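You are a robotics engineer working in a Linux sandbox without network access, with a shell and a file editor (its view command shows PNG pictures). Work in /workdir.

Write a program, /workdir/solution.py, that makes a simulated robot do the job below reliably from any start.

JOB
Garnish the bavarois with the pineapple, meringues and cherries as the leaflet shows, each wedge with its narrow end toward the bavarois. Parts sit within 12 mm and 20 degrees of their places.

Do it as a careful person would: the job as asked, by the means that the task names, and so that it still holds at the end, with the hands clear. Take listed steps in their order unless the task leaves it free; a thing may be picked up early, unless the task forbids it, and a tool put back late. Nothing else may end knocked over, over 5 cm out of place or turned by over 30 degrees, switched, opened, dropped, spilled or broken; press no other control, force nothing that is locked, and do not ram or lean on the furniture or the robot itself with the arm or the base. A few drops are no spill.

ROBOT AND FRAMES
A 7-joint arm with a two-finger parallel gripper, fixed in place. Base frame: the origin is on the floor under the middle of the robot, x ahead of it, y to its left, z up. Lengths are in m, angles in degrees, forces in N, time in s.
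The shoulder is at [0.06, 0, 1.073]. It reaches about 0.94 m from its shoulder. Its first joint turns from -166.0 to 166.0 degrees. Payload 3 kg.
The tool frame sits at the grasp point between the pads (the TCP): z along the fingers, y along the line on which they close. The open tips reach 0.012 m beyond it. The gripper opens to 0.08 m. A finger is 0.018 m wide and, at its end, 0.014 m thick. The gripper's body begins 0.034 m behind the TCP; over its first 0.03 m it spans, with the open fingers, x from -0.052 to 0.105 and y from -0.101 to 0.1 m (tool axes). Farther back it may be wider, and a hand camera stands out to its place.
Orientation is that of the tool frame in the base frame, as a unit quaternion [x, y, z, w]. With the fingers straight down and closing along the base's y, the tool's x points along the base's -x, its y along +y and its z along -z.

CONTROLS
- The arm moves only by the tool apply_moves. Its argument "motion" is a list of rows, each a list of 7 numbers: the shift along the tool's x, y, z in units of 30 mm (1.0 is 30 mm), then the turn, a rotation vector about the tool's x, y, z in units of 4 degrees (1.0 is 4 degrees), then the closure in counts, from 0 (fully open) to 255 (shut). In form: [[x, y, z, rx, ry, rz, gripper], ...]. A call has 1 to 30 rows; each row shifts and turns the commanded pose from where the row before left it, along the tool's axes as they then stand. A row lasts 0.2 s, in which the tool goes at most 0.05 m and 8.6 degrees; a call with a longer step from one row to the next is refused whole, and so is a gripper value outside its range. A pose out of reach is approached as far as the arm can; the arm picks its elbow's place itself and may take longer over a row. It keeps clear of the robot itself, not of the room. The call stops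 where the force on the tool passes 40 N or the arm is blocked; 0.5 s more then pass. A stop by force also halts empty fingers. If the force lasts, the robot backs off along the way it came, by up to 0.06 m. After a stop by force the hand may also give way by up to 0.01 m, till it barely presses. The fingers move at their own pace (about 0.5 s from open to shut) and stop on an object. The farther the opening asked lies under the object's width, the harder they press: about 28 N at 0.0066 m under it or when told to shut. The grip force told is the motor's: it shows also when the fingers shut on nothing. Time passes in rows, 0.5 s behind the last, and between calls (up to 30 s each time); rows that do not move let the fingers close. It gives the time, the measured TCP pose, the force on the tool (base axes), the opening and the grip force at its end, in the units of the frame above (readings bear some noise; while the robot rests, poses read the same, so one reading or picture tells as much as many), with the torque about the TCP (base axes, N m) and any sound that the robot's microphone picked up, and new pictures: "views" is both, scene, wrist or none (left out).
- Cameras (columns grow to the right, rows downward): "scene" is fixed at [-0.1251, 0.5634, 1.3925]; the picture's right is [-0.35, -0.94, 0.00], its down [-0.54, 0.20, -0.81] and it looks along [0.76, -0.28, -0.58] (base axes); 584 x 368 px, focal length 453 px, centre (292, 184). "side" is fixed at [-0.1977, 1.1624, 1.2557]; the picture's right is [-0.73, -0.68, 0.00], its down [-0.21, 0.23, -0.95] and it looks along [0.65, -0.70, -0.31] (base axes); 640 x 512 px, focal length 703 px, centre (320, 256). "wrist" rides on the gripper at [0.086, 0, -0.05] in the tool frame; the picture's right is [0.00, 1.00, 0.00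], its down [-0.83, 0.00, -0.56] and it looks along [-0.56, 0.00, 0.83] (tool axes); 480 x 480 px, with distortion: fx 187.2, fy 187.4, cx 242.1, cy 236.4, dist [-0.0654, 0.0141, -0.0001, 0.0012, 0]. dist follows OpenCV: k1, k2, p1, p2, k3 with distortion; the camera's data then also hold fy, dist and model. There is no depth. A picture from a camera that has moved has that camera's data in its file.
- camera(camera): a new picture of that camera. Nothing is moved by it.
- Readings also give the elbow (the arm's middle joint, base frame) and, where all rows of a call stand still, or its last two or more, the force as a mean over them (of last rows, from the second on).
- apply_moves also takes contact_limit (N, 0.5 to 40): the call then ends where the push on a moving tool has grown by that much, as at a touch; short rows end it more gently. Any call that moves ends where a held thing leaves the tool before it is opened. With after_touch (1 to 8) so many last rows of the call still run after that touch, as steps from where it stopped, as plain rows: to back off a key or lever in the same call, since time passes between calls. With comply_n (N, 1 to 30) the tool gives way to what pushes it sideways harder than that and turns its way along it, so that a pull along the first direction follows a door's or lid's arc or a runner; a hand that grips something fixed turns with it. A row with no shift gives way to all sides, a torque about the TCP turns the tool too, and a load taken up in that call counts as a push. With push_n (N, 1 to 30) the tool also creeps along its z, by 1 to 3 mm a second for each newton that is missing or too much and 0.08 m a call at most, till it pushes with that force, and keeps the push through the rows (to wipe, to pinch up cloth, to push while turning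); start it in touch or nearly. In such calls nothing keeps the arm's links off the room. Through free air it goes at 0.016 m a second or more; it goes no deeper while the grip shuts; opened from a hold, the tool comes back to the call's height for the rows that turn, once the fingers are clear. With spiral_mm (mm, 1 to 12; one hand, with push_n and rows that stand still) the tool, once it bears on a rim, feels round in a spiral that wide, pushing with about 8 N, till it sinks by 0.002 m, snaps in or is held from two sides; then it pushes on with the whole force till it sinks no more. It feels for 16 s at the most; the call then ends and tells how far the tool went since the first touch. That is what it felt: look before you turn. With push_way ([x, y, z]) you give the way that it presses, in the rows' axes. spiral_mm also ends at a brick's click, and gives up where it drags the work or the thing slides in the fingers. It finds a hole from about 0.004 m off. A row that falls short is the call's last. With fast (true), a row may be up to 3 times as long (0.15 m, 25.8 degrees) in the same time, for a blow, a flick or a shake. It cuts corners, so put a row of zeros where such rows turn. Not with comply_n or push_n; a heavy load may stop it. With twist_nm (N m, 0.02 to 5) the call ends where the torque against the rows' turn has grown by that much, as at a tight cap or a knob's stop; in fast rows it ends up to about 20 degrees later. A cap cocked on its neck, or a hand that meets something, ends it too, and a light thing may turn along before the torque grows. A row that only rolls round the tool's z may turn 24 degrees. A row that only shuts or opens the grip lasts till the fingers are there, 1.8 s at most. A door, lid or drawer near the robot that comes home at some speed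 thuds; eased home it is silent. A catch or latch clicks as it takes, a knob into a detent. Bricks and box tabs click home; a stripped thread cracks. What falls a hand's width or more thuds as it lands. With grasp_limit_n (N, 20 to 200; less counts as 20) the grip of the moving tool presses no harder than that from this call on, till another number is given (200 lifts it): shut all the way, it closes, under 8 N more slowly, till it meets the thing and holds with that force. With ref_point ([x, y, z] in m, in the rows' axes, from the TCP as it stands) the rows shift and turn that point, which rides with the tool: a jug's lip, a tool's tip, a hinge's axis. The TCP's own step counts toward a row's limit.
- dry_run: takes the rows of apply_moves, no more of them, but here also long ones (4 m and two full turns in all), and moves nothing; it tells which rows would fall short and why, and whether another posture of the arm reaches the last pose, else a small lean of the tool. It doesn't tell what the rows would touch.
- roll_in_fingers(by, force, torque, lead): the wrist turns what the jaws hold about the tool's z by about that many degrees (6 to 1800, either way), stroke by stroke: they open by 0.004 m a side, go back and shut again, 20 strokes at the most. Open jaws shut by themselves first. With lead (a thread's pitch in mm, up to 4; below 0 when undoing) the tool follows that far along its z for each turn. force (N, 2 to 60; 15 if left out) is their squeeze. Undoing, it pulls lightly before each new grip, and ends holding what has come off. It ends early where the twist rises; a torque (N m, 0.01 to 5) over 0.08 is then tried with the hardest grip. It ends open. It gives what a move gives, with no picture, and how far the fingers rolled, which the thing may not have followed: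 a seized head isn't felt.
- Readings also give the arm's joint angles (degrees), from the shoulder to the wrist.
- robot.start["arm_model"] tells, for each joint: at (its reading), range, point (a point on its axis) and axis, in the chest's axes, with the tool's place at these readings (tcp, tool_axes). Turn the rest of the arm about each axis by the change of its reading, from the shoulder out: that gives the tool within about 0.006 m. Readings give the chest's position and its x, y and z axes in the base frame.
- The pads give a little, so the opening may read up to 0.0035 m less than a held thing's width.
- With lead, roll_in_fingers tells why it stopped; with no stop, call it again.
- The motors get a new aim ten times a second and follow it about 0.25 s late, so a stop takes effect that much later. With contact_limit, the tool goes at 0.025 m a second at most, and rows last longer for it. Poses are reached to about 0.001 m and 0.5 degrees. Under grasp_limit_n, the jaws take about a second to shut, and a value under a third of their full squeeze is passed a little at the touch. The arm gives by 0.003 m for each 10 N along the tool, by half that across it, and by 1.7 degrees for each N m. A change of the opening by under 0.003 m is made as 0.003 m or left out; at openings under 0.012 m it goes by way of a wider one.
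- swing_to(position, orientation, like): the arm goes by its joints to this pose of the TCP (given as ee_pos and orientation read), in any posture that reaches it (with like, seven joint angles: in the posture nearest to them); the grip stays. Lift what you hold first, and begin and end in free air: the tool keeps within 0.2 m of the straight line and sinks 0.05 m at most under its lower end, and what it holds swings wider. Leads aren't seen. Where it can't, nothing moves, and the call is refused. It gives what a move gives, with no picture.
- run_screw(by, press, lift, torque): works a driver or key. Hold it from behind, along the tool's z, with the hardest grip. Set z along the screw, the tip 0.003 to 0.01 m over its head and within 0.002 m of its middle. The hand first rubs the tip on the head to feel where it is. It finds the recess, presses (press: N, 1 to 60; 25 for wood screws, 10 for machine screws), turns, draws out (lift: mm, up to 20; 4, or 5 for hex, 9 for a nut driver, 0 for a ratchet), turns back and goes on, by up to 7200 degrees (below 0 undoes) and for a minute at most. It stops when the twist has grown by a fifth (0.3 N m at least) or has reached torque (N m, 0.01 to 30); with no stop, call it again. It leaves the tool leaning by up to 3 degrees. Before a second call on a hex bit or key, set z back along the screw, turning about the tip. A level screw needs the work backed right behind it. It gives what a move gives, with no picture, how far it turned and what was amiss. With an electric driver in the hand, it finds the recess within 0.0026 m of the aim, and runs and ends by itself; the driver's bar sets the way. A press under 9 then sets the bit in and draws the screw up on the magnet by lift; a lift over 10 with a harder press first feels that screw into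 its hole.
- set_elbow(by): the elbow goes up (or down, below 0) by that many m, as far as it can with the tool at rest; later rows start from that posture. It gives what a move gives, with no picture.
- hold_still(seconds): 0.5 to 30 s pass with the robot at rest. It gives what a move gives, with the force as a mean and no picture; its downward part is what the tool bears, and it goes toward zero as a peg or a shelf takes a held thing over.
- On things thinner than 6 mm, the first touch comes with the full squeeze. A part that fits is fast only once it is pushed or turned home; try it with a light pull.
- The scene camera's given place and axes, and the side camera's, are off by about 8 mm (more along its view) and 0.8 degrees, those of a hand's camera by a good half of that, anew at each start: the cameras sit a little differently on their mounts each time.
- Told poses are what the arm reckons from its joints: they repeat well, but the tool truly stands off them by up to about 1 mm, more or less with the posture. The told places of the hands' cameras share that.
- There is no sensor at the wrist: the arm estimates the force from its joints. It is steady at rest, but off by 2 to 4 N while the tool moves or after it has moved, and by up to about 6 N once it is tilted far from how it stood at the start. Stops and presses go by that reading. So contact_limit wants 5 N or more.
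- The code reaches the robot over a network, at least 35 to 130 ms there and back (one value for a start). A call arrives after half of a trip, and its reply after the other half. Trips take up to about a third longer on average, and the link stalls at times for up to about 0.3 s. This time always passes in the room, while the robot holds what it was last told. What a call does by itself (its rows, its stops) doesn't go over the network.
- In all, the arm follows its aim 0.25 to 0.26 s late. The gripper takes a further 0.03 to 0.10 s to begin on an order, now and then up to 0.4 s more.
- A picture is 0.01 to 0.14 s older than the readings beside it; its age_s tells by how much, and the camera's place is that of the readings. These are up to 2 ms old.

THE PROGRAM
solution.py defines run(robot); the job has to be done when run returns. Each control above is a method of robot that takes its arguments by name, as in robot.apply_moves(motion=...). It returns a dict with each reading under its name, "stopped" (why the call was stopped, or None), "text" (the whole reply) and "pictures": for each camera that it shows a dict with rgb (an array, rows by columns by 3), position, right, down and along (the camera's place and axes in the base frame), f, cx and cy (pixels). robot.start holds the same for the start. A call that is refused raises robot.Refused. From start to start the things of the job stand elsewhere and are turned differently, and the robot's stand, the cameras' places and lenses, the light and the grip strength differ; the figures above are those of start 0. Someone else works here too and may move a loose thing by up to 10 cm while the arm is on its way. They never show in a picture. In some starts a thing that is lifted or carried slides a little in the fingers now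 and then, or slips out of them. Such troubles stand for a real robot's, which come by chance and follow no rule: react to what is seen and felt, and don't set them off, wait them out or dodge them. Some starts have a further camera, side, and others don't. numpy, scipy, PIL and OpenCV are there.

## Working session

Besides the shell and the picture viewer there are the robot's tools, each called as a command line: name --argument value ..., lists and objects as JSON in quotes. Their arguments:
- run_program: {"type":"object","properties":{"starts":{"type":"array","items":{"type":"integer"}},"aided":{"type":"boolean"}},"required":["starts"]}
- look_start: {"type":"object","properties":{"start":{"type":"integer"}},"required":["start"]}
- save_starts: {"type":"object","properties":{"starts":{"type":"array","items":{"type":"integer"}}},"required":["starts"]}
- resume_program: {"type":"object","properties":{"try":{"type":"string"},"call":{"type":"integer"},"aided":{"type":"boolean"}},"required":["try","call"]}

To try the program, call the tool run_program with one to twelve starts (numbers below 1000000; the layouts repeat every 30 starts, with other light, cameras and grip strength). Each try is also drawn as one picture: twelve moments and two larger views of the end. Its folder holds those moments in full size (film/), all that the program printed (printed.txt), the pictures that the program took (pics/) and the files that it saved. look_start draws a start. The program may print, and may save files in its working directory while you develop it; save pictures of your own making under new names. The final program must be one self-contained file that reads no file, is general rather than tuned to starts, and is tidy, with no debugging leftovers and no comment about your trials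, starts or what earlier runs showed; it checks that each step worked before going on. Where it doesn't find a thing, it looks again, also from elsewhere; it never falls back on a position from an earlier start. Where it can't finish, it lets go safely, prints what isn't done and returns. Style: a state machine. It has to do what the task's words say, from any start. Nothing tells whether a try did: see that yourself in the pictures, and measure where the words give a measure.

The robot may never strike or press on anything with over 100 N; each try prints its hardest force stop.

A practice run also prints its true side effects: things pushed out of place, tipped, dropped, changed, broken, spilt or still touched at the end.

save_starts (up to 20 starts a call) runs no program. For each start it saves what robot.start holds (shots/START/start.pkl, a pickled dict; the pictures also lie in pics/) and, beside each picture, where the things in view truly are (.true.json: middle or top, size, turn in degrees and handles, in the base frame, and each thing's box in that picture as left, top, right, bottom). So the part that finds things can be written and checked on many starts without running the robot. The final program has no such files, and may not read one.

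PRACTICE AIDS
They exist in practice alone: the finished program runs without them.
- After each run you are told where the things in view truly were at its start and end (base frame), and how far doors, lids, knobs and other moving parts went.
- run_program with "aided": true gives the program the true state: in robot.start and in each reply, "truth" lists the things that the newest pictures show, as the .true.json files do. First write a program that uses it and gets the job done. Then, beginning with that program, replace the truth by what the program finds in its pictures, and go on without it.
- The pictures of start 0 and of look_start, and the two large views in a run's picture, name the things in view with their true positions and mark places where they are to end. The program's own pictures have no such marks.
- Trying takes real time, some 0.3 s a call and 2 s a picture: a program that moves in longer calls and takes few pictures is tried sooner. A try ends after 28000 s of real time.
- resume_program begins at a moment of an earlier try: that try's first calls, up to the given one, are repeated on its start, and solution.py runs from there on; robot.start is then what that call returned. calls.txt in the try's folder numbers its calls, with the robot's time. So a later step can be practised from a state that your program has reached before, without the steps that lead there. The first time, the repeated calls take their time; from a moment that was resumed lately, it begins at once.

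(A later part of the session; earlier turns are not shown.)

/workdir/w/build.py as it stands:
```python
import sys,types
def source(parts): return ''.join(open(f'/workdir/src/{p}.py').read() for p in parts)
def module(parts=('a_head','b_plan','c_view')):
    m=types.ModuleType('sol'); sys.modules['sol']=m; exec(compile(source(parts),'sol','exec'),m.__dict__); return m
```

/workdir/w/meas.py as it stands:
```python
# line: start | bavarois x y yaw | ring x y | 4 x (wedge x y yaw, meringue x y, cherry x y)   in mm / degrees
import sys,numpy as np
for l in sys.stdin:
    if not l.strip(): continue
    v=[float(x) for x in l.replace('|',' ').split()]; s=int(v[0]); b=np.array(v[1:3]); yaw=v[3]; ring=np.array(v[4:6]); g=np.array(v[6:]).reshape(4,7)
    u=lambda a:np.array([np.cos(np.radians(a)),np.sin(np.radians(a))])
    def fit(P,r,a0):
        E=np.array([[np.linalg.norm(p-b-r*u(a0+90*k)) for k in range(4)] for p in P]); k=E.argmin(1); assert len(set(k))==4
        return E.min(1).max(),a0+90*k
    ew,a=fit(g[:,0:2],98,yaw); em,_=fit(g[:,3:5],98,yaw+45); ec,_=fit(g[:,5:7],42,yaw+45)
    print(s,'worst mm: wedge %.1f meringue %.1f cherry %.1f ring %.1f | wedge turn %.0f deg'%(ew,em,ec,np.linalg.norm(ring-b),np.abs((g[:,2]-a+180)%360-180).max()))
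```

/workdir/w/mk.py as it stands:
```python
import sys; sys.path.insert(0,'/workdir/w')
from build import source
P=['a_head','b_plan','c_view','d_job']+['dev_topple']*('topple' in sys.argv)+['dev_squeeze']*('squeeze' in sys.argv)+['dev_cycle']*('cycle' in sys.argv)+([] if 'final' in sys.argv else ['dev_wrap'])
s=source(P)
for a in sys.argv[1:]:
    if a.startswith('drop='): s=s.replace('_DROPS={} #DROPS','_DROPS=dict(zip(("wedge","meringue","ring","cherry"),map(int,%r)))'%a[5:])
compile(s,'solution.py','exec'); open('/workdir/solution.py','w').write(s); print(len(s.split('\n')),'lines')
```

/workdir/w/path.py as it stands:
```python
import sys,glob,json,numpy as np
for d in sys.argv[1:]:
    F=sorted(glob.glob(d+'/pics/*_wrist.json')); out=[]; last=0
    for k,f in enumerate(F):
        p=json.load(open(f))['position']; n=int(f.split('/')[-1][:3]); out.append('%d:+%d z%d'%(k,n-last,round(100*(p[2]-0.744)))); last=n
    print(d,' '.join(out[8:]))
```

run_program --starts '[110010,120031,130052,140073,150094,160115,170136,180157,190178,200199,210220,220241]'

```text
start 110010: the program ran to its end; ended at 474 s after 285 calls; force stops 0; side effects: none; picture: runs/058_start110010/film.png
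truly, at the start (base frame, m): pineapple ring middle [0.448, 0.523, 0.751], turned -28.0 degrees; pineapple wedge middle [0.418, 0.369, 0.752], turned -8.0 degrees; meringue middle [0.921, 0.074, 0.757], turned -35.0 degrees; cocktail cherry middle [0.853, -0.023, 0.753], turned -35.0 degrees; pineapple wedge middle [0.338, 0.411, 0.752], turned 72.0 degrees; meringue middle [0.848, 0.126, 0.757], turned -35.0 degrees; cocktail cherry middle [0.779, 0.028, 0.753], turned -35.0 degrees; pineapple wedge middle [0.451, 0.433, 0.752], turned 177.0 degrees; meringue middle [0.886, 0.023, 0.757], turned -35.0 degrees; cocktail cherry middle [0.823, -0.067, 0.753], turned -35.0 degrees; pineapple wedge middle [0.372, 0.475, 0.752], turned -88.0 degrees; meringue middle [0.812, 0.075, 0.757], turned -35.0 degrees; cocktail cherry middle [0.749, -0.015, 0.753], turned -35.0 degrees; baking tray middle [0.413, 0.457, 0.746], turned -28.0 degrees; bavarois middle [0.624, 0.25, 0.779], turned -45.0 degrees
truly, at the end (base frame, m): pineapple ring middle [0.625, 0.25, 0.825], turned -58.0 degrees; pineapple wedge middle [0.554, 0.319, 0.756], turned 134.0 degrees; meringue middle [0.624, 0.347, 0.761], turned -132.0 degrees; cocktail cherry middle [0.625, 0.292, 0.822], turned 40.0 degrees; pineapple wedge middle [0.694, 0.178, 0.756], turned -45.0 degrees; meringue middle [0.623, 0.151, 0.761], turned 24.0 degrees; cocktail cherry middle [0.582, 0.249, 0.822], turned -58.0 degrees; pineapple wedge middle [0.694, 0.318, 0.756], turned 45.0 degrees; meringue middle [0.526, 0.25, 0.761], turned -36.0 degrees; cocktail cherry middle [0.624, 0.207, 0.822], turned 10.0 degrees; pineapple wedge middle [0.557, 0.182, 0.756], turned -137.0 degrees; meringue middle [0.723, 0.248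, 0.761], turned -133.0 degrees; cocktail cherry middle [0.666, 0.249, 0.822], turned -79.0 degrees; bavarois middle [0.624, 0.25, 0.779], turned -45.0 degrees; leaflet middle [0.745, 0.59, 0.873], turned -63.0 degrees; baking tray middle [0.413, 0.457, 0.746], turned -28.0 degrees
The bavarois is garnished.

start 120031: the program ran to its end; ended at 494 s after 289 calls; force stops 0; side effects: none; picture: runs/058_start120031/film.png
truly, at the start (base frame, m): pineapple ring middle [-0.001, 0.619, 0.751], turned -8.0 degrees; pineapple wedge middle [0.023, 0.465, 0.752], turned 12.0 degrees; meringue middle [0.627, 0.638, 0.757], turned 9.0 degrees; cocktail cherry middle [0.646, 0.52, 0.753], turned 9.0 degrees; pineapple wedge middle [-0.066, 0.477, 0.752], turned 92.0 degrees; meringue middle [0.538, 0.623, 0.757], turned 9.0 degrees; cocktail cherry middle [0.557, 0.506, 0.753], turned 9.0 degrees; pineapple wedge middle [0.033, 0.536, 0.752], turned -163.0 degrees; meringue middle [0.637, 0.577, 0.757], turned 9.0 degrees; cocktail cherry middle [0.655, 0.468, 0.753], turned 9.0 degrees; pineapple wedge middle [-0.056, 0.549, 0.752], turned -68.0 degrees; meringue middle [0.548, 0.562, 0.757], turned 9.0 degrees; cocktail cherry middle [0.566, 0.454, 0.753], turned 9.0 degrees; bavarois middle [0.315, 0.568, 0.779], turned 0.0 degrees
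truly, at the end (base frame, m): pineapple ring middle [0.315, 0.567, 0.825], turned -29.0 degrees; pineapple wedge middle [0.413, 0.569, 0.756], turned 0.0 degrees; meringue middle [0.386, 0.499, 0.761], turned 92.0 degrees; cocktail cherry middle [0.285, 0.598, 0.822], turned -43.0 degrees; pineapple wedge middle [0.218, 0.569, 0.756], turned 179.0 degrees; meringue middle [0.247, 0.5, 0.761], turned -73.0 degrees; cocktail cherry middle [0.285, 0.538, 0.822], turned -13.0 degrees; pineapple wedge middle [0.315, 0.666, 0.756], turned 89.0 degrees; meringue middle [0.247, 0.638, 0.761], turned -81.0 degrees; cocktail cherry middle [0.345, 0.539, 0.822], turned 62.0 degrees; pineapple wedge middle [0.315, 0.47, 0.756], turned -90.0 degrees; meringue middle [0.384, 0.638, 0.761], turned -81.0 degrees; cocktail cherry middle [0.344, 0.598, 0.822], turned -28.0 degrees; bavarois middle [0.315, 0.568, 0.779], turned 0.0 degrees; leaflet middle [0.049, 0.846, 0.873], turned -7.0 degrees; baking tray middle [-0.011, 0.545, 0.746], turned -8.0 degrees
truly, parts that move: white pizza box right side turns from 90 (shut) to 0 (open) degrees: 0 at the start, 0 to 0 on the way, 0 at the end
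The bavarois is garnished.

start 130052: the program ran to its end; ended at 480 s after 293 calls; force stops 0; side effects: none; picture: runs/058_start130052/film.png
truly, at the start (base frame, m): pineapple ring middle [0.338, 0.486, 0.751], turned -66.0 degrees; pineapple wedge middle [0.218, 0.385, 0.752], turned -46.0 degrees; meringue middle [0.803, 0.035, 0.757], turned -46.0 degrees; cocktail cherry middle [0.718, -0.047, 0.753], turned -46.0 degrees; pineapple wedge middle [0.182, 0.467, 0.752], turned 34.0 degrees; meringue middle [0.741, 0.1, 0.757], turned -46.0 degrees; cocktail cherry middle [0.655, 0.017, 0.753], turned -46.0 degrees; pineapple wedge middle [0.284, 0.413, 0.752], turned 139.0 degrees; meringue middle [0.759, -0.008, 0.757], turned -46.0 degrees; cocktail cherry middle [0.679, -0.084, 0.753], turned -46.0 degrees; pineapple wedge middle [0.248, 0.496, 0.752], turned -126.0 degrees; meringue middle [0.696, 0.057, 0.757], turned -46.0 degrees; cocktail cherry middle [0.617, -0.02, 0.753], turned -46.0 degrees; bavarois middle [0.518, 0.214, 0.779], turned -45.0 degrees; baking tray middle [0.711, 0.009, 0.746], turned -46.0 degrees
truly, at the end (base frame, m): pineapple ring middle [0.516, 0.214, 0.825], turned -66.0 degrees; pineapple wedge middle [0.447, 0.145, 0.756], turned -135.0 degrees; meringue middle [0.616, 0.215, 0.761], turned -78.0 degrees; cocktail cherry middle [0.476, 0.214, 0.822], turned -62.0 degrees; pineapple wedge middle [0.585, 0.146, 0.756], turned -43.0 degrees; meringue middle [0.517, 0.117, 0.761], turned 179.0 degrees; cocktail cherry middle [0.518, 0.257, 0.822], turned 21.0 degrees; pineapple wedge middle [0.449, 0.282, 0.756], turned 134.0 degrees; meringue middle [0.42, 0.215, 0.761], turned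 126.0 degrees; cocktail cherry middle [0.56, 0.214, 0.822], turned -69.0 degrees; pineapple wedge middle [0.587, 0.284, 0.756], turned 46.0 degrees; meringue middle [0.517, 0.312, 0.761], turned 44.0 degrees; cocktail cherry middle [0.517, 0.172, 0.822], turned 15.0 degrees; bavarois middle [0.518, 0.214, 0.779], turned -45.0 degrees; baking tray middle [0.711, 0.009, 0.746], turned -46.0 degrees; leaflet middle [0.616, 0.546, 0.873], turned -55.0 degrees
The bavarois is garnished.

start 140073: the program ran to its end; ended at 477 s after 296 calls; force stops 0; side effects: none; picture: runs/058_start140073/film.png
truly, at the start (base frame, m): pineapple ring middle [0.112, 0.56, 0.751], turned -4.0 degrees; pineapple wedge middle [0.147, 0.407, 0.752], turned 16.0 degrees; meringue middle [0.69, 0.549, 0.757], turned 15.0 degrees; cocktail cherry middle [0.722, 0.434, 0.753], turned 15.0 degrees; pineapple wedge middle [0.057, 0.413, 0.752], turned 96.0 degrees; meringue middle [0.603, 0.525, 0.757], turned 15.0 degrees; cocktail cherry middle [0.635, 0.41, 0.753], turned 15.0 degrees; pineapple wedge middle [0.151, 0.479, 0.752], turned -159.0 degrees; meringue middle [0.707, 0.489, 0.757], turned 15.0 degrees; cocktail cherry middle [0.736, 0.383, 0.753], turned 15.0 degrees; pineapple wedge middle [0.062, 0.485, 0.752], turned -64.0 degrees; meringue middle [0.62, 0.465, 0.757], turned 15.0 degrees; cocktail cherry middle [0.649, 0.359, 0.753], turned 15.0 degrees; bavarois middle [0.365, 0.468, 0.779], turned 0.0 degrees; baking tray middle [0.669, 0.455, 0.746], turned 15.0 degrees
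truly, at the end (base frame, m): pineapple ring middle [0.365, 0.465, 0.825], turned -34.0 degrees; pineapple wedge middle [0.366, 0.562, 0.756], turned 87.0 degrees; meringue middle [0.435, 0.394, 0.761], turned 67.0 degrees; cocktail cherry middle [0.336, 0.497, 0.823], turned 96.0 degrees; pineapple wedge middle [0.268, 0.467, 0.756], turned 179.0 degrees; meringue middle [0.434, 0.534, 0.761], turned -66.0 degrees; cocktail cherry middle [0.394, 0.497, 0.822], turned -2.0 degrees; pineapple wedge middle [0.462, 0.465, 0.756], turned 1.0 degrees; meringue middle [0.299, 0.534, 0.761], turned -45.0 degrees; cocktail cherry middle [0.335, 0.437, 0.823], turned -26.0 degrees; pineapple wedge middle [0.365, 0.366, 0.756], turned -92.0 degrees; meringue middle [0.297, 0.398, 0.761], turned 90.0 degrees; cocktail cherry middle [0.395, 0.437, 0.823], turned 59.0 degrees; bavarois middle [0.365, 0.468, 0.779], turned 0.0 degrees; baking tray middle [0.107, 0.485, 0.746], turned -4.0 degrees; leaflet middle [0.105, 0.765, 0.873], turned -6.0 degrees
The bavarois is garnished.

start 150094: the program ran to its end; ended at 479 s after 284 calls; force stops 0; side effects: none; picture: runs/058_start150094/film.png
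truly, at the start (base frame, m): pineapple ring middle [0.024, 0.597, 0.751], turned -4.0 degrees; pineapple wedge middle [0.058, 0.444, 0.752], turned 16.0 degrees; meringue middle [0.649, 0.62, 0.757], turned 8.0 degrees; cocktail cherry middle [0.666, 0.502, 0.753], turned 8.0 degrees; pineapple wedge middle [-0.032, 0.451, 0.752], turned 96.0 degrees; meringue middle [0.56, 0.607, 0.757], turned 8.0 degrees; cocktail cherry middle [0.577, 0.489, 0.753], turned 8.0 degrees; pineapple wedge middle [0.063, 0.515, 0.752], turned -159.0 degrees; meringue middle [0.658, 0.559, 0.757], turned 8.0 degrees; cocktail cherry middle [0.674, 0.45, 0.753], turned 8.0 degrees; pineapple wedge middle [-0.026, 0.522, 0.752], turned -64.0 degrees; meringue middle [0.569, 0.546, 0.757], turned 8.0 degrees; cocktail cherry middle [0.585, 0.437, 0.753], turned 8.0 degrees; bavarois middle [0.315, 0.518, 0.779], turned 0.0 degrees; baking tray middle [0.019, 0.522, 0.746], turned -4.0 degrees
truly, at the end (base frame, m): pineapple ring middle [0.315, 0.517, 0.825], turned -27.0 degrees; pineapple wedge middle [0.216, 0.516, 0.756], turned 178.0 degrees; meringue middle [0.385, 0.45, 0.761], turned 91.0 degrees; cocktail cherry middle [0.285, 0.548, 0.822], turned -51.0 degrees; pineapple wedge middle [0.414, 0.519, 0.756], turned -1.0 degrees; meringue middle [0.244, 0.588, 0.761], turned -164.0 degrees; cocktail cherry middle [0.344, 0.489, 0.822], turned 86.0 degrees; pineapple wedge middle [0.314, 0.616, 0.756], turned 91.0 degrees; meringue middle [0.383, 0.588, 0.761], turned -171.0 degrees; cocktail cherry middle [0.286, 0.489, 0.822], turned -30.0 degrees; pineapple wedge middle [0.315, 0.418, 0.756], turned -91.0 degrees; meringue middle [0.246, 0.449, 0.761], turned 98.0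 degrees; cocktail cherry middle [0.345, 0.548, 0.822], turned -37.0 degrees; bavarois middle [0.315, 0.518, 0.779], turned 0.0 degrees; leaflet middle [0.117, 0.816, 0.873], turned -8.0 degrees; baking tray middle [0.019, 0.522, 0.746], turned -4.0 degrees
The bavarois is garnished.

start 160115: the program ran to its end; ended at 476 s after 295 calls; force stops 0; side effects: none; picture: runs/058_start160115/film.png
truly, at the start (base frame, m): pineapple ring middle [0.034, 0.576, 0.751], turned 6.0 degrees; pineapple wedge middle [0.096, 0.432, 0.752], turned 26.0 degrees; meringue middle [0.611, 0.621, 0.757], turned 2.0 degrees; cocktail cherry middle [0.615, 0.502, 0.753], turned 2.0 degrees; pineapple wedge middle [0.006, 0.422, 0.752], turned 106.0 degrees; meringue middle [0.521, 0.617, 0.757], turned 2.0 degrees; cocktail cherry middle [0.526, 0.498, 0.753], turned 2.0 degrees; pineapple wedge middle [0.088, 0.503, 0.752], turned -149.0 degrees; meringue middle [0.613, 0.559, 0.757], turned 2.0 degrees; cocktail cherry middle [0.617, 0.449, 0.753], turned 2.0 degrees; pineapple wedge middle [-0.002, 0.493, 0.752], turned -54.0 degrees; meringue middle [0.523, 0.555, 0.757], turned 2.0 degrees; cocktail cherry middle [0.528, 0.445, 0.753], turned 2.0 degrees
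truly, at the end (base frame, m): pineapple ring middle [0.314, 0.515, 0.825], turned -24.0 degrees; pineapple wedge middle [0.22, 0.518, 0.756], turned -180.0 degrees; meringue middle [0.386, 0.448, 0.761], turned 63.0 degrees; cocktail cherry middle [0.285, 0.488, 0.822], turned -13.0 degrees; pineapple wedge middle [0.412, 0.518, 0.756], turned 1.0 degrees; meringue middle [0.247, 0.449, 0.761], turned -13.0 degrees; cocktail cherry middle [0.345, 0.548, 0.822], turned -20.0 degrees; pineapple wedge middle [0.315, 0.618, 0.756], turned 89.0 degrees; meringue middle [0.383, 0.586, 0.761], turned -163.0 degrees; cocktail cherry middle [0.285, 0.547, 0.822], turned 62.0 degrees; pineapple wedge middle [0.315, 0.42, 0.756], turned -89.0 degrees; meringue middle [0.246, 0.587, 0.761], turned 2.0 degrees; cocktail cherry middle [0.346, 0.488, 0.822], turned 60.0 degrees; bavarois middle [0.315, 0.518, 0.779], turned 0.0 degrees; baking tray middle [0.043, 0.501, 0.746], turned 6.0 degrees; leaflet middle [0.179, 0.842, 0.873], turned -18.0 degrees
truly, parts that move: white pizza box right back ear turns from 90 (shut) to 0 (open) degrees: 0 at the start, 0 to 0 on the way, 0 at the end; white pizza box right side turns from 90 (shut) to 0 (open) degrees: 0 at the start, 0 to 0 on the way, 0 at the end; white pizza box right front ear turns from 90 (shut) to 0 (open) degrees: -0 at the start, -0 to -0 on the way, -0 at the end; white pizza box front wall turns from 90 (shut) to 0 (open) degrees: -0 at the start, -0 to -0 on the way, -0 at the end; white pizza box wall top turns from 90 (shut) to 0 (open) degrees: -0 at the start, -0 to -0 on the way, -0 at the end; white pizza box right lid wing turns from 90 (shut) to 0 (open) degrees: 0 at the start, 0 to 0 on the way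, 0 at the end; white pizza box lid turns from 90 (shut) to 0 (open) degrees: 0 at the start, 0 to 0 on the way, 0 at the end; white pizza box back wall turns from 90 (shut) to 0 (open) degrees: -0 at the start, -0 to -0 on the way, -0 at the end
The bavarois is garnished.

start 170136: the program ran to its end; ended at 491 s after 293 calls; force stops 0; side effects: none; picture: runs/058_start170136/film.png
truly, at the start (base frame, m): pineapple ring middle [0.681, 0.058, 0.751], turned -82.0 degrees; pineapple wedge middle [0.539, -0.006, 0.752], turned -62.0 degrees; meringue middle [0.684, -0.577, 0.757], turned -89.0 degrees; cocktail cherry middle [0.565, -0.58, 0.753], turned -89.0 degrees; pineapple wedge middle [0.527, 0.083, 0.752], turned 18.0 degrees; meringue middle [0.682, -0.487, 0.757], turned -89.0 degrees; cocktail cherry middle [0.563, -0.49, 0.753], turned -89.0 degrees; pineapple wedge middle [0.61, 0.003, 0.752], turned 123.0 degrees; meringue middle [0.622, -0.579, 0.757], turned -89.0 degrees; cocktail cherry middle [0.512, -0.581, 0.753], turned -89.0 degrees; pineapple wedge middle [0.598, 0.092, 0.752], turned -142.0 degrees; meringue middle [0.62, -0.489, 0.757], turned -89.0 degrees; cocktail cherry middle [0.51, -0.491, 0.753], turned -89.0 degrees
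truly, at the end (base frame, m): pineapple ring middle [0.616, -0.265, 0.825], turned -113.0 degrees; pineapple wedge middle [0.617, -0.166, 0.756], turned 89.0 degrees; meringue middle [0.688, -0.195, 0.761], turned 174.0 degrees; cocktail cherry middle [0.588, -0.294, 0.822], turned -14.0 degrees; pineapple wedge middle [0.618, -0.362, 0.756], turned -90.0 degrees; meringue middle [0.549, -0.333, 0.761], turned -22.0 degrees; cocktail cherry middle [0.588, -0.235, 0.822], turned -112.0 degrees; pineapple wedge middle [0.715, -0.266, 0.756], turned 1.0 degrees; meringue middle [0.686, -0.333, 0.761], turned 99.0 degrees; cocktail cherry middle [0.647, -0.236, 0.822], turned -23.0 degrees; pineapple wedge middle [0.52, -0.265, 0.756], turned 179.0 degrees; meringue middle [0.549, -0.196, 0.761], turned 8.0 degrees; cocktail cherry middle [0.647, -0.294, 0.822], turned -119.0 degrees; bavarois middle [0.618, -0.265, 0.779], turned -90.0 degrees; baking tray middle [0.607, 0.048, 0.746], turned -82.0 degrees; leaflet middle [0.942, -0.098, 0.873], turned -71.0 degrees
The bavarois is garnished.

start 180157: the program ran to its end; ended at 468 s after 294 calls; force stops 0; side effects: none; picture: runs/058_start180157/film.png
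truly, at the start (base frame, m): pineapple ring middle [-0.011, 0.631, 0.751], turned 6.0 degrees; pineapple wedge middle [0.05, 0.487, 0.752], turned 26.0 degrees; meringue middle [0.586, 0.655, 0.757], turned 1.0 degrees; cocktail cherry middle [0.588, 0.536, 0.753], turned 1.0 degrees; pineapple wedge middle [-0.039, 0.477, 0.752], turned 106.0 degrees; meringue middle [0.496, 0.654, 0.757], turned 1.0 degrees; cocktail cherry middle [0.498, 0.535, 0.753], turned 1.0 degrees; pineapple wedge middle [0.042, 0.559, 0.752], turned -149.0 degrees; meringue middle [0.587, 0.593, 0.757], turned 1.0 degrees; cocktail cherry middle [0.588, 0.483, 0.753], turned 1.0 degrees; pineapple wedge middle [-0.047, 0.549, 0.752], turned -54.0 degrees; meringue middle [0.497, 0.592, 0.757], turned 1.0 degrees; cocktail cherry middle [0.498, 0.482, 0.753], turned 1.0 degrees; baking tray middle [-0.003, 0.557, 0.746], turned 6.0 degrees; bavarois middle [0.265, 0.568, 0.779], turned 0.0 degrees
truly, at the end (base frame, m): pineapple ring middle [0.264, 0.567, 0.825], turned -17.0 degrees; pineapple wedge middle [0.166, 0.568, 0.756], turned 179.0 degrees; meringue middle [0.332, 0.498, 0.761], turned 99.0 degrees; cocktail cherry middle [0.235, 0.597, 0.822], turned 67.0 degrees; pineapple wedge middle [0.265, 0.666, 0.756], turned 90.0 degrees; meringue middle [0.197, 0.5, 0.761], turned -15.0 degrees; cocktail cherry middle [0.235, 0.538, 0.822], turned -23.0 degrees; pineapple wedge middle [0.36, 0.567, 0.756], turned -1.0 degrees; meringue middle [0.197, 0.635, 0.761], turned -82.0 degrees; cocktail cherry middle [0.295, 0.597, 0.822], turned -29.0 degrees; pineapple wedge middle [0.265, 0.47, 0.756], turned -92.0 degrees; meringue middle [0.333, 0.636, 0.761], turned -90.0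 degrees; cocktail cherry middle [0.294, 0.538, 0.822], turned 60.0 degrees; bavarois middle [0.265, 0.568, 0.779], turned 0.0 degrees; baking tray middle [-0.003, 0.557, 0.746], turned 6.0 degrees; leaflet middle [0.009, 0.91, 0.873], turned -17.0 degrees
The bavarois is garnished.

start 190178: the program ran to its end; ended at 473 s after 289 calls; force stops 0; side effects: none; picture: runs/058_start190178/film.png
truly, at the start (base frame, m): pineapple ring middle [0.367, 0.45, 0.751], turned -47.0 degrees; pineapple wedge middle [0.289, 0.315, 0.752], turned -27.0 degrees; meringue middle [0.822, 0.025, 0.757], turned -46.0 degrees; cocktail cherry middle [0.737, -0.058, 0.753], turned -46.0 degrees; pineapple wedge middle [0.227, 0.38, 0.752], turned 53.0 degrees; meringue middle [0.759, 0.089, 0.757], turned -46.0 degrees; cocktail cherry middle [0.674, 0.006, 0.753], turned -46.0 degrees; pineapple wedge middle [0.341, 0.364, 0.752], turned 158.0 degrees; meringue middle [0.778, -0.018, 0.757], turned -46.0 degrees; cocktail cherry middle [0.699, -0.095, 0.753], turned -46.0 degrees; pineapple wedge middle [0.28, 0.43, 0.752], turned -107.0 degrees; meringue middle [0.714, 0.046, 0.757], turned -46.0 degrees; cocktail cherry middle [0.636, -0.031, 0.753], turned -46.0 degrees; bavarois middle [0.554, 0.179, 0.779], turned -45.0 degrees; baking tray middle [0.73, -0.002, 0.746], turned -46.0 degrees
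truly, at the end (base frame, m): pineapple ring middle [0.554, 0.179, 0.825], turned -76.0 degrees; pineapple wedge middle [0.622, 0.109, 0.756], turned -45.0 degrees; meringue middle [0.455, 0.178, 0.761], turned 60.0 degrees; cocktail cherry middle [0.511, 0.178, 0.822], turned -62.0 degrees; pineapple wedge middle [0.484, 0.247, 0.756], turned 133.0 degrees; meringue middle [0.651, 0.178, 0.761], turned -91.0 degrees; cocktail cherry middle [0.554, 0.22, 0.822], turned 21.0 degrees; pineapple wedge middle [0.62, 0.247, 0.756], turned 44.0 degrees; meringue middle [0.552, 0.081, 0.761], turned 133.0 degrees; cocktail cherry middle [0.553, 0.137, 0.822], turned 15.0 degrees; pineapple wedge middle [0.483, 0.11, 0.756], turned -136.0 degrees; meringue middle [0.553, 0.276, 0.761], turned 37.0 degrees; cocktail cherry middle [0.595, 0.178, 0.822], turned -75.0 degrees; bavarois middle [0.554, 0.179, 0.779], turned -45.0 degrees; baking tray middle [0.73, -0.002, 0.746], turned -46.0 degrees; leaflet middle [0.676, 0.444, 0.873], turned -49.0 degrees
The bavarois is garnished.

start 200199: the program ran to its end; ended at 481 s after 278 calls; force stops 0; side effects: none; picture: runs/058_start200199/film.png
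truly, at the start (base frame, m): pineapple ring middle [0.451, 0.527, 0.751], turned -62.0 degrees; pineapple wedge middle [0.339, 0.418, 0.752], turned -42.0 degrees; meringue middle [0.9, 0.074, 0.757], turned -42.0 degrees; cocktail cherry middle [0.82, -0.014, 0.753], turned -42.0 degrees; pineapple wedge middle [0.297, 0.497, 0.752], turned 38.0 degrees; meringue middle [0.834, 0.134, 0.757], turned -42.0 degrees; cocktail cherry middle [0.754, 0.046, 0.753], turned -42.0 degrees; pineapple wedge middle [0.403, 0.451, 0.752], turned 143.0 degrees; meringue middle [0.858, 0.028, 0.757], turned -42.0 degrees; cocktail cherry middle [0.784, -0.054, 0.753], turned -42.0 degrees; pineapple wedge middle [0.361, 0.531, 0.752], turned -122.0 degrees; meringue middle [0.792, 0.088, 0.757], turned -42.0 degrees; cocktail cherry middle [0.718, 0.007, 0.753], turned -42.0 degrees
truly, at the end (base frame, m): pineapple ring middle [0.625, 0.252, 0.825], turned -70.0 degrees; pineapple wedge middle [0.555, 0.181, 0.756], turned -137.0 degrees; meringue middle [0.623, 0.153, 0.761], turned 17.0 degrees; cocktail cherry middle [0.666, 0.25, 0.822], turned -65.0 degrees; pineapple wedge middle [0.691, 0.18, 0.756], turned -44.0 degrees; meringue middle [0.721, 0.249, 0.761], turned 122.0 degrees; cocktail cherry middle [0.624, 0.292, 0.822], turned 24.0 degrees; pineapple wedge middle [0.556, 0.319, 0.756], turned 133.0 degrees; meringue middle [0.527, 0.252, 0.761], turned -36.0 degrees; cocktail cherry middle [0.624, 0.208, 0.823], turned 13.0 degrees; pineapple wedge middle [0.694, 0.319, 0.756], turned 44.0 degrees; meringue middle [0.625, 0.348, 0.761], turned -44.0 degrees; cocktail cherry middle [0.582, 0.251, 0.822], turned -75.0 degrees; bavarois middle [0.624, 0.25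, 0.779], turned -45.0 degrees; leaflet middle [0.735, 0.558, 0.873], turned -44.0 degrees; baking tray middle [0.385, 0.492, 0.746], turned -62.0 degrees
The bavarois is garnished.

start 210220: the program ran to its end; ended at 486 s after 294 calls; force stops 0; side effects: none; picture: runs/058_start210220/film.png
truly, at the start (base frame, m): pineapple ring middle [0.02, 0.632, 0.751], turned 13.0 degrees; pineapple wedge middle [0.099, 0.497, 0.752], turned 33.0 degrees; meringue middle [0.615, 0.634, 0.757], turned 3.0 degrees; cocktail cherry middle [0.621, 0.516, 0.753], turned 3.0 degrees; pineapple wedge middle [0.011, 0.476, 0.752], turned 113.0 degrees; meringue middle [0.525, 0.63, 0.757], turned 3.0 degrees; cocktail cherry middle [0.531, 0.511, 0.753], turned 3.0 degrees; pineapple wedge middle [0.082, 0.567, 0.752], turned -142.0 degrees; meringue middle [0.618, 0.573, 0.757], turned 3.0 degrees; cocktail cherry middle [0.624, 0.463, 0.753], turned 3.0 degrees; pineapple wedge middle [-0.005, 0.546, 0.752], turned -47.0 degrees; meringue middle [0.528, 0.568, 0.757], turned 3.0 degrees; cocktail cherry middle [0.534, 0.458, 0.753], turned 3.0 degrees; bavarois middle [0.315, 0.568, 0.779], turned 0.0 degrees; baking tray middle [0.038, 0.559, 0.746], turned 13.0 degrees
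truly, at the end (base frame, m): pineapple ring middle [0.313, 0.567, 0.825], turned -17.0 degrees; pineapple wedge middle [0.215, 0.569, 0.756], turned 179.0 degrees; meringue middle [0.383, 0.498, 0.761], turned 93.0 degrees; cocktail cherry middle [0.285, 0.538, 0.822], turned -12.0 degrees; pineapple wedge middle [0.41, 0.567, 0.756], turned 0.0 degrees; meringue middle [0.243, 0.498, 0.761], turned -28.0 degrees; cocktail cherry middle [0.344, 0.597, 0.822], turned -21.0 degrees; pineapple wedge middle [0.316, 0.665, 0.756], turned 90.0 degrees; meringue middle [0.383, 0.635, 0.761], turned -170.0 degrees; cocktail cherry middle [0.286, 0.597, 0.822], turned 57.0 degrees; pineapple wedge middle [0.314, 0.469, 0.756], turned -92.0 degrees; meringue middle [0.246, 0.636, 0.761], turned 3.0 degrees; cocktail cherry middle [0.344, 0.538, 0.822], turned 61.0 degrees; bavarois middle [0.315, 0.568, 0.779], turned 0.0 degrees; baking tray middle [0.574, 0.547, 0.746], turned 3.0 degrees; leaflet middle [0.19, 0.831, 0.873], turned -2.0 degrees
The bavarois is garnished.

start 220241: the program ran to its end; ended at 469 s after 294 calls; force stops 0; side effects: none; picture: runs/058_start220241/film.png
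truly, at the start (base frame, m): pineapple ring middle [0.381, 0.537, 0.751], turned -33.0 degrees; pineapple wedge middle [0.337, 0.387, 0.752], turned -13.0 degrees; meringue middle [0.838, 0.095, 0.757], turned -41.0 degrees; cocktail cherry middle [0.761, 0.004, 0.753], turned -41.0 degrees; pineapple wedge middle [0.262, 0.436, 0.752], turned 67.0 degrees; meringue middle [0.77, 0.153, 0.757], turned -41.0 degrees; cocktail cherry middle [0.692, 0.063, 0.753], turned -41.0 degrees; pineapple wedge middle [0.376, 0.447, 0.752], turned 172.0 degrees; meringue middle [0.798, 0.047, 0.757], turned -41.0 degrees; cocktail cherry middle [0.726, -0.036, 0.753], turned -41.0 degrees; pineapple wedge middle [0.301, 0.496, 0.752], turned -93.0 degrees; meringue middle [0.729, 0.106, 0.757], turned -41.0 degrees; cocktail cherry middle [0.658, 0.023, 0.753], turned -41.0 degrees; bavarois middle [0.554, 0.249, 0.779], turned -45.0 degrees; baking tray middle [0.749, 0.059, 0.746], turned -41.0 degrees
truly, at the end (base frame, m): pineapple ring middle [0.554, 0.249, 0.825], turned -63.0 degrees; pineapple wedge middle [0.624, 0.182, 0.756], turned -47.0 degrees; meringue middle [0.554, 0.152, 0.761], turned 19.0 degrees; cocktail cherry middle [0.512, 0.25, 0.822], turned -63.0 degrees; pineapple wedge middle [0.484, 0.319, 0.756], turned 135.0 degrees; meringue middle [0.455, 0.25, 0.761], turned 72.0 degrees; cocktail cherry middle [0.596, 0.249, 0.822], turned -63.0 degrees; pineapple wedge middle [0.623, 0.319, 0.756], turned 44.0 degrees; meringue middle [0.651, 0.25, 0.761], turned -131.0 degrees; cocktail cherry middle [0.554, 0.292, 0.822], turned 12.0 degrees; pineapple wedge middle [0.487, 0.182, 0.756], turned -134.0 degrees; meringue middle [0.554, 0.346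, 0.761], turned 42.0 degrees; cocktail cherry middle [0.554, 0.207, 0.822], turned 13.0 degrees; bavarois middle [0.554, 0.249, 0.779], turned -45.0 degrees; leaflet middle [0.669, 0.584, 0.873], turned -50.0 degrees; baking tray middle [0.34, 0.474, 0.746], turned -33.0 degrees
The bavarois is garnished.
```

```bash
cd /workdir && python3 w/meas.py <<'E'
110010|624 250 -45|625 250|554 319 134 624 347 625 292 694 178 -45 623 151 582 249 694 318 45 526 250 624 207 557 182 -137 723 248 666 249
120031|315 568 0|315 567|413 569 0 386 499 285 598 218 569 179 247 500 285 538 315 666 89 247 638 345 539 315 470 -90 384 638 344 598
130052|518 214 -45|516 214|447 145 -135 616 215 476 214 585 146 -43 517 117 518 257 449 282 134 420 215 560 214 587 284 46 517 312 517 172
140073|365 468 0|365 465|366 562 87 435 394 336 497 268 467 179 434 534 394 497 462 465 1 299 534 335 437 365 366 -92 297 398 395 437
150094|315 518 0|315 517|216 516 178 385 450 285 548 414 519 -1 244 588 344 489 314 616 91 383 588 286 489 315 418 -91 246 449 345 548
160115|315 518 0|314 515|220 518 -180 386 448 285 488 412 518 1 247 449 345 548 315 618 89 383 586 285 547 315 420 -89 246 587 346 488
170136|618 -265 -90|616 -265|617 -166 89 688 -195 588 -294 618 -362 -90 549 -333 588 -235 715 -266 1 686 -333 647 -236 520 -265 179 549 -196 647 -294
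180157|265 568 0|264 567|166 568 179 332 498 235 597 265 666 90 197 500 235 538 360 567 -1 197 635 295 597 265 470 -92 333 636 294 538
190178|554 179 -45|554 179|622 109 -45 455 178 511 178 484 247 133 651 178 554 220 620 247 44 552 81 553 137 483 110 -136 553 276 595 178
200199|624 250 -45|625 252|555 181 -137 623 153 666 250 691 180 -44 721 249 624 292 556 319 133 527 252 624 208 694 319 44 625 348 582 251
210220|315 568 0|313 567|215 569 179 383 498 285 538 410 567 0 243 498 344 597 316 665 90 383 635 286 597 314 469 -92 246 636 344 538
220241|554 249 -45|554 249|624 182 -47 554 152 512 250 484 319 135 455 250 596 249 623 319 44 651 250 554 292 487 182 -134 554 346 554 207
E
python3 w/path.py runs/058*
```

```text
110010 worst mm: wedge 2.8 meringue 2.2 cherry 1.0 ring 1.0 | wedge turn 2 deg
120031 worst mm: wedge 1.4 meringue 1.8 cherry 0.8 ring 1.0 | wedge turn 1 deg
130052 worst mm: wedge 2.6 meringue 1.4 cherry 1.0 ring 2.0 | wedge turn 2 deg
140073 worst mm: wedge 4.1 meringue 4.8 cherry 1.3 ring 3.0 | wedge turn 3 deg
150094 worst mm: wedge 2.2 meringue 1.8 cherry 1.0 ring 1.0 | wedge turn 2 deg
160115 worst mm: wedge 3.0 meringue 1.8 cherry 1.3 ring 3.2 | wedge turn 1 deg
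170136 worst mm: wedge 1.4 meringue 1.8 cherry 1.0 ring 2.0 | wedge turn 1 deg
180157 worst mm: wedge 3.2 meringue 2.6 cherry 0.8 ring 1.4 | wedge turn 2 deg
190178 worst mm: wedge 3.5 meringue 2.0 cherry 1.4 ring 0.0 | wedge turn 2 deg
200199 worst mm: wedge 2.4 meringue 2.2 cherry 1.0 ring 2.2 | wedge turn 2 deg
210220 worst mm: wedge 3.2 meringue 2.8 cherry 1.0 ring 2.2 | wedge turn 2 deg
220241 worst mm: wedge 3.2 meringue 1.4 cherry 1.0 ring 0.0 | wedge turn 2 deg
runs/058_start110010 8:+3 z24 9:+2 z20 10:+3 z15 11:+2 z11 12:+19 z27 13:+2 z15 14:+3 z11 15:+15 z27 16:+2 z14 17:+3 z11 18:+15 z27 19:+2 z13 20:+3 z9 21:+14 z27 22:+3 z14 23:+2 z12 24:+20 z27 25:+4 z15 26:+2 z13 27:+20 z27 28:+3 z13 29:+2 z10 30:+20 z27 31:+2 z16 32:+2 z14 33:+21 z27 34:+2 z12 35:+2 z8 36:+17 z27 37:+2 z12 38:+2 z9 39:+20 z27 40:+3 z12 41:+2 z9 42:+19 z27 43:+2 z12 44:+2 z9 45:+19 z27 46:+2 z13 47:+3 z9 48:+20 z27
runs/058_start120031 8:+3 z24 9:+2 z20 10:+3 z15 11:+2 z11 12:+15 z27 13:+4 z15 14:+2 z11 15:+15 z27 16:+6 z14 17:+2 z11 18:+14 z27 19:+3 z13 20:+2 z9 21:+15 z27 22:+3 z14 23:+2 z12 24:+17 z27 25:+4 z15 26:+2 z13 27:+25 z27 28:+4 z15 29:+2 z12 30:+22 z27 31:+3 z16 32:+3 z14 33:+23 z27 34:+2 z12 35:+2 z9 36:+19 z27 37:+3 z12 38:+2 z9 39:+19 z27 40:+2 z12 41:+2 z9 42:+19 z27 43:+2 z12 44:+3 z9 45:+15 z27 46:+3 z13 47:+2 z10 48:+15 z27
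runs/058_start130052 8:+4 z24 9:+2 z20 10:+3 z15 11:+2 z11 12:+16 z27 13:+4 z15 14:+2 z11 15:+15 z27 16:+3 z14 17:+2 z11 18:+20 z27 19:+2 z13 20:+2 z9 21:+14 z27 22:+3 z15 23:+2 z12 24:+20 z27 25:+4 z15 26:+2 z13 27:+20 z27 28:+3 z14 29:+2 z12 30:+20 z27 31:+2 z14 32:+2 z20 33:+3 z14 34:+2 z12 35:+19 z27 36:+3 z12 37:+3 z9 38:+19 z27 39:+2 z12 40:+2 z9 41:+20 z27 42:+2 z12 43:+2 z9 44:+20 z27 45:+3 z12 46:+2 z9 47:+19 z27 48:+3 z12 49:+2 z9 50:+15 z27
runs/058_start140073 8:+3 z24 9:+3 z20 10:+5 z15 11:+2 z11 12:+20 z27 13:+3 z15 14:+2 z11 15:+15 z27 16:+3 z15 17:+2 z11 18:+16 z27 19:+2 z13 20:+3 z9 21:+15 z27 22:+3 z15 23:+2 z12 24:+23 z27 25:+3 z15 26:+2 z12 27:+23 z27 28:+3 z14 29:+2 z12 30:+19 z27 31:+3 z13 32:+2 z10 33:+19 z27 34:+3 z12 35:+2 z8 36:+22 z27 37:+3 z12 38:+2 z9 39:+19 z27 40:+2 z12 41:+2 z9 42:+19 z27 43:+4 z12 44:+2 z9 45:+16 z27 46:+2 z13 47:+2 z9 48:+17 z27
runs/058_start150094 8:+5 z24 9:+2 z20 10:+3 z15 11:+2 z11 12:+19 z27 13:+2 z15 14:+3 z11 15:+16 z27 16:+2 z14 17:+3 z11 18:+14 z27 19:+3 z13 20:+2 z9 21:+16 z27 22:+3 z15 23:+2 z12 24:+24 z27 25:+2 z14 26:+3 z12 27:+17 z27 28:+5 z15 29:+2 z12 30:+21 z27 31:+2 z16 32:+2 z14 33:+23 z27 34:+4 z12 35:+2 z9 36:+19 z27 37:+2 z12 38:+2 z9 39:+16 z27 40:+3 z12 41:+2 z9 42:+19 z27 43:+2 z12 44:+2 z9 45:+16 z27 46:+2 z13 47:+2 z10 48:+16 z27
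runs/058_start160115 8:+4 z24 9:+2 z20 10:+3 z15 11:+2 z11 12:+15 z27 13:+3 z15 14:+2 z11 15:+16 z27 16:+3 z14 17:+3 z11 18:+14 z27 19:+3 z13 20:+2 z9 21:+19 z27 22:+3 z15 23:+2 z13 24:+20 z27 25:+3 z15 26:+2 z12 27:+24 z27 28:+3 z13 29:+2 z10 30:+24 z27 31:+3 z14 32:+2 z12 33:+18 z27 34:+2 z12 35:+2 z8 36:+23 z27 37:+2 z12 38:+2 z9 39:+16 z27 40:+3 z12 41:+2 z9 42:+19 z27 43:+2 z12 44:+2 z9 45:+16 z27 46:+2 z12 47:+2 z9 48:+19 z27
runs/058_start170136 8:+5 z24 9:+2 z20 10:+3 z15 11:+2 z11 12:+16 z27 13:+3 z15 14:+2 z11 15:+16 z27 16:+2 z15 17:+3 z11 18:+15 z27 19:+2 z13 20:+3 z9 21:+14 z27 22:+3 z14 23:+2 z12 24:+20 z27 25:+4 z14 26:+2 z12 27:+24 z27 28:+2 z13 29:+2 z10 30:+21 z27 31:+3 z16 32:+2 z14 33:+19 z27 34:+3 z12 35:+2 z8 36:+22 z27 37:+3 z12 38:+2 z9 39:+19 z27 40:+2 z12 41:+2 z9 42:+16 z27 43:+3 z12 44:+2 z9 45:+19 z27 46:+2 z12 47:+2 z9 48:+21 z27
runs/058_start180157 8:+4 z24 9:+3 z20 10:+3 z15 11:+2 z11 12:+16 z27 13:+3 z15 14:+2 z11 15:+15 z27 16:+2 z14 17:+3 z11 18:+17 z27 19:+3 z13 20:+2 z9 21:+15 z27 22:+4 z15 23:+2 z12 24:+21 z27 25:+4 z15 26:+2 z12 27:+23 z27 28:+2 z14 29:+3 z12 30:+17 z27 31:+2 z16 32:+3 z14 33:+25 z27 34:+2 z12 35:+2 z9 36:+23 z27 37:+2 z12 38:+2 z9 39:+19 z27 40:+3 z12 41:+2 z9 42:+19 z27 43:+2 z12 44:+2 z9 45:+16 z27 46:+2 z12 47:+2 z9 48:+16 z27
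runs/058_start190178 8:+5 z24 9:+2 z20 10:+3 z15 11:+2 z11 12:+15 z27 13:+3 z15 14:+2 z11 15:+15 z27 16:+4 z14 17:+2 z11 18:+14 z27 19:+3 z13 20:+2 z9 21:+16 z27 22:+3 z27 23:+4 z20 24:+4 z20 25:+3 z15 26:+2 z13 27:+20 z27 28:+3 z15 29:+2 z13 30:+16 z27 31:+3 z15 32:+2 z13 33:+19 z27 34:+3 z14 35:+2 z12 36:+16 z27 37:+2 z12 38:+2 z8 39:+20 z27 40:+2 z12 41:+2 z9 42:+16 z27 43:+3 z12 44:+2 z9 45:+22 z27 46:+2 z12 47:+2 z9 48:+19 z27 49:+2 z12 50:+3 z9 51:+18 z27
runs/058_start200199 8:+3 z24 9:+2 z20 10:+3 z15 11:+2 z11 12:+16 z27 13:+5 z15 14:+2 z11 15:+15 z27 16:+3 z14 17:+2 z11 18:+16 z27 19:+2 z13 20:+3 z9 21:+14 z27 22:+3 z15 23:+2 z13 24:+17 z27 25:+3 z15 26:+2 z13 27:+24 z27 28:+3 z13 29:+2 z10 30:+23 z27 31:+2 z14 32:+2 z12 33:+19 z27 34:+2 z12 35:+3 z8 36:+16 z27 37:+2 z13 38:+2 z9 39:+16 z27 40:+3 z12 41:+2 z9 42:+19 z27 43:+2 z12 44:+2 z9 45:+16 z27 46:+2 z12 47:+2 z9 48:+19 z27
runs/058_start210220 8:+3 z20 9:+3 z24 10:+2 z20 11:+3 z15 12:+2 z11 13:+15 z27 14:+4 z15 15:+2 z11 16:+19 z27 17:+2 z13 18:+3 z9 19:+18 z27 20:+2 z14 21:+3 z10 22:+14 z27 23:+3 z15 24:+2 z13 25:+20 z27 26:+3 z14 27:+2 z12 28:+23 z27 29:+3 z13 30:+2 z10 31:+23 z27 32:+5 z16 33:+2 z13 34:+22 z27 35:+2 z12 36:+2 z8 37:+20 z27 38:+2 z12 39:+2 z9 40:+19 z27 41:+3 z12 42:+2 z9 43:+16 z27 44:+2 z12 45:+2 z9 46:+19 z27 47:+2 z12 48:+2 z9 49:+16 z27
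runs/058_start220241 8:+4 z24 9:+3 z20 10:+3 z15 11:+2 z11 12:+15 z27 13:+3 z15 14:+2 z11 15:+15 z27 16:+3 z15 17:+2 z11 18:+14 z27 19:+3 z13 20:+2 z9 21:+16 z27 22:+7 z15 23:+2 z13 24:+20 z27 25:+3 z15 26:+2 z12 27:+20 z27 28:+2 z14 29:+2 z12 30:+23 z27 31:+3 z13 32:+2 z10 33:+20 z27 34:+4 z12 35:+2 z9 36:+23 z27 37:+3 z12 38:+2 z9 39:+19 z27 40:+2 z12 41:+2 z9 42:+16 z27 43:+2 z12 44:+3 z9 45:+19 z27 46:+2 z12 47:+2 z9 48:+19 z27
```

View /workdir/runs/058_start140073/film.png

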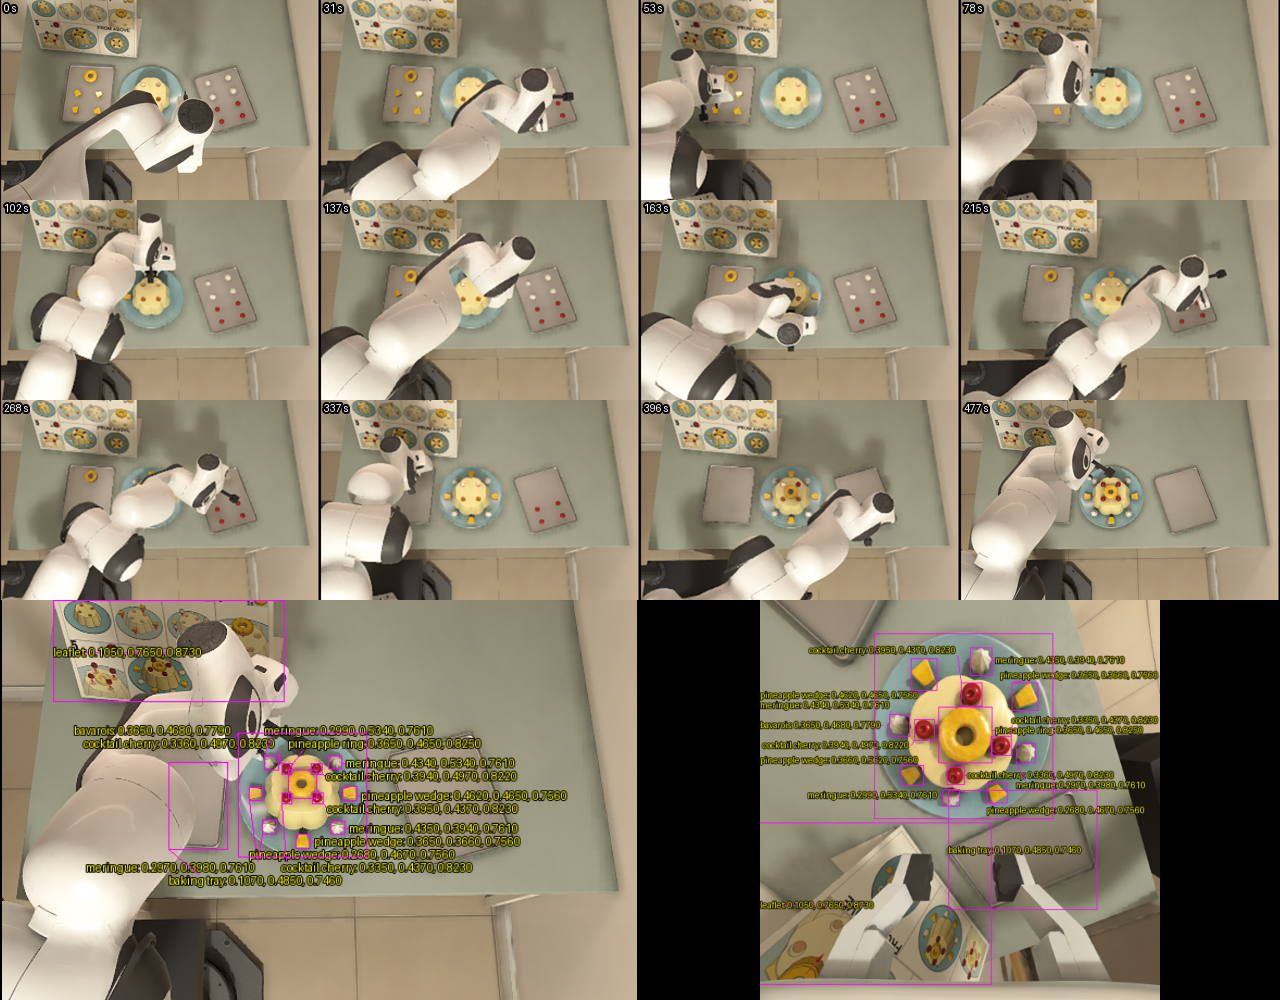

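```bash
cd /workdir && cp solution.py final_058.py && python3 w/mk.py drop=1111
```

```text
1513 lines
```

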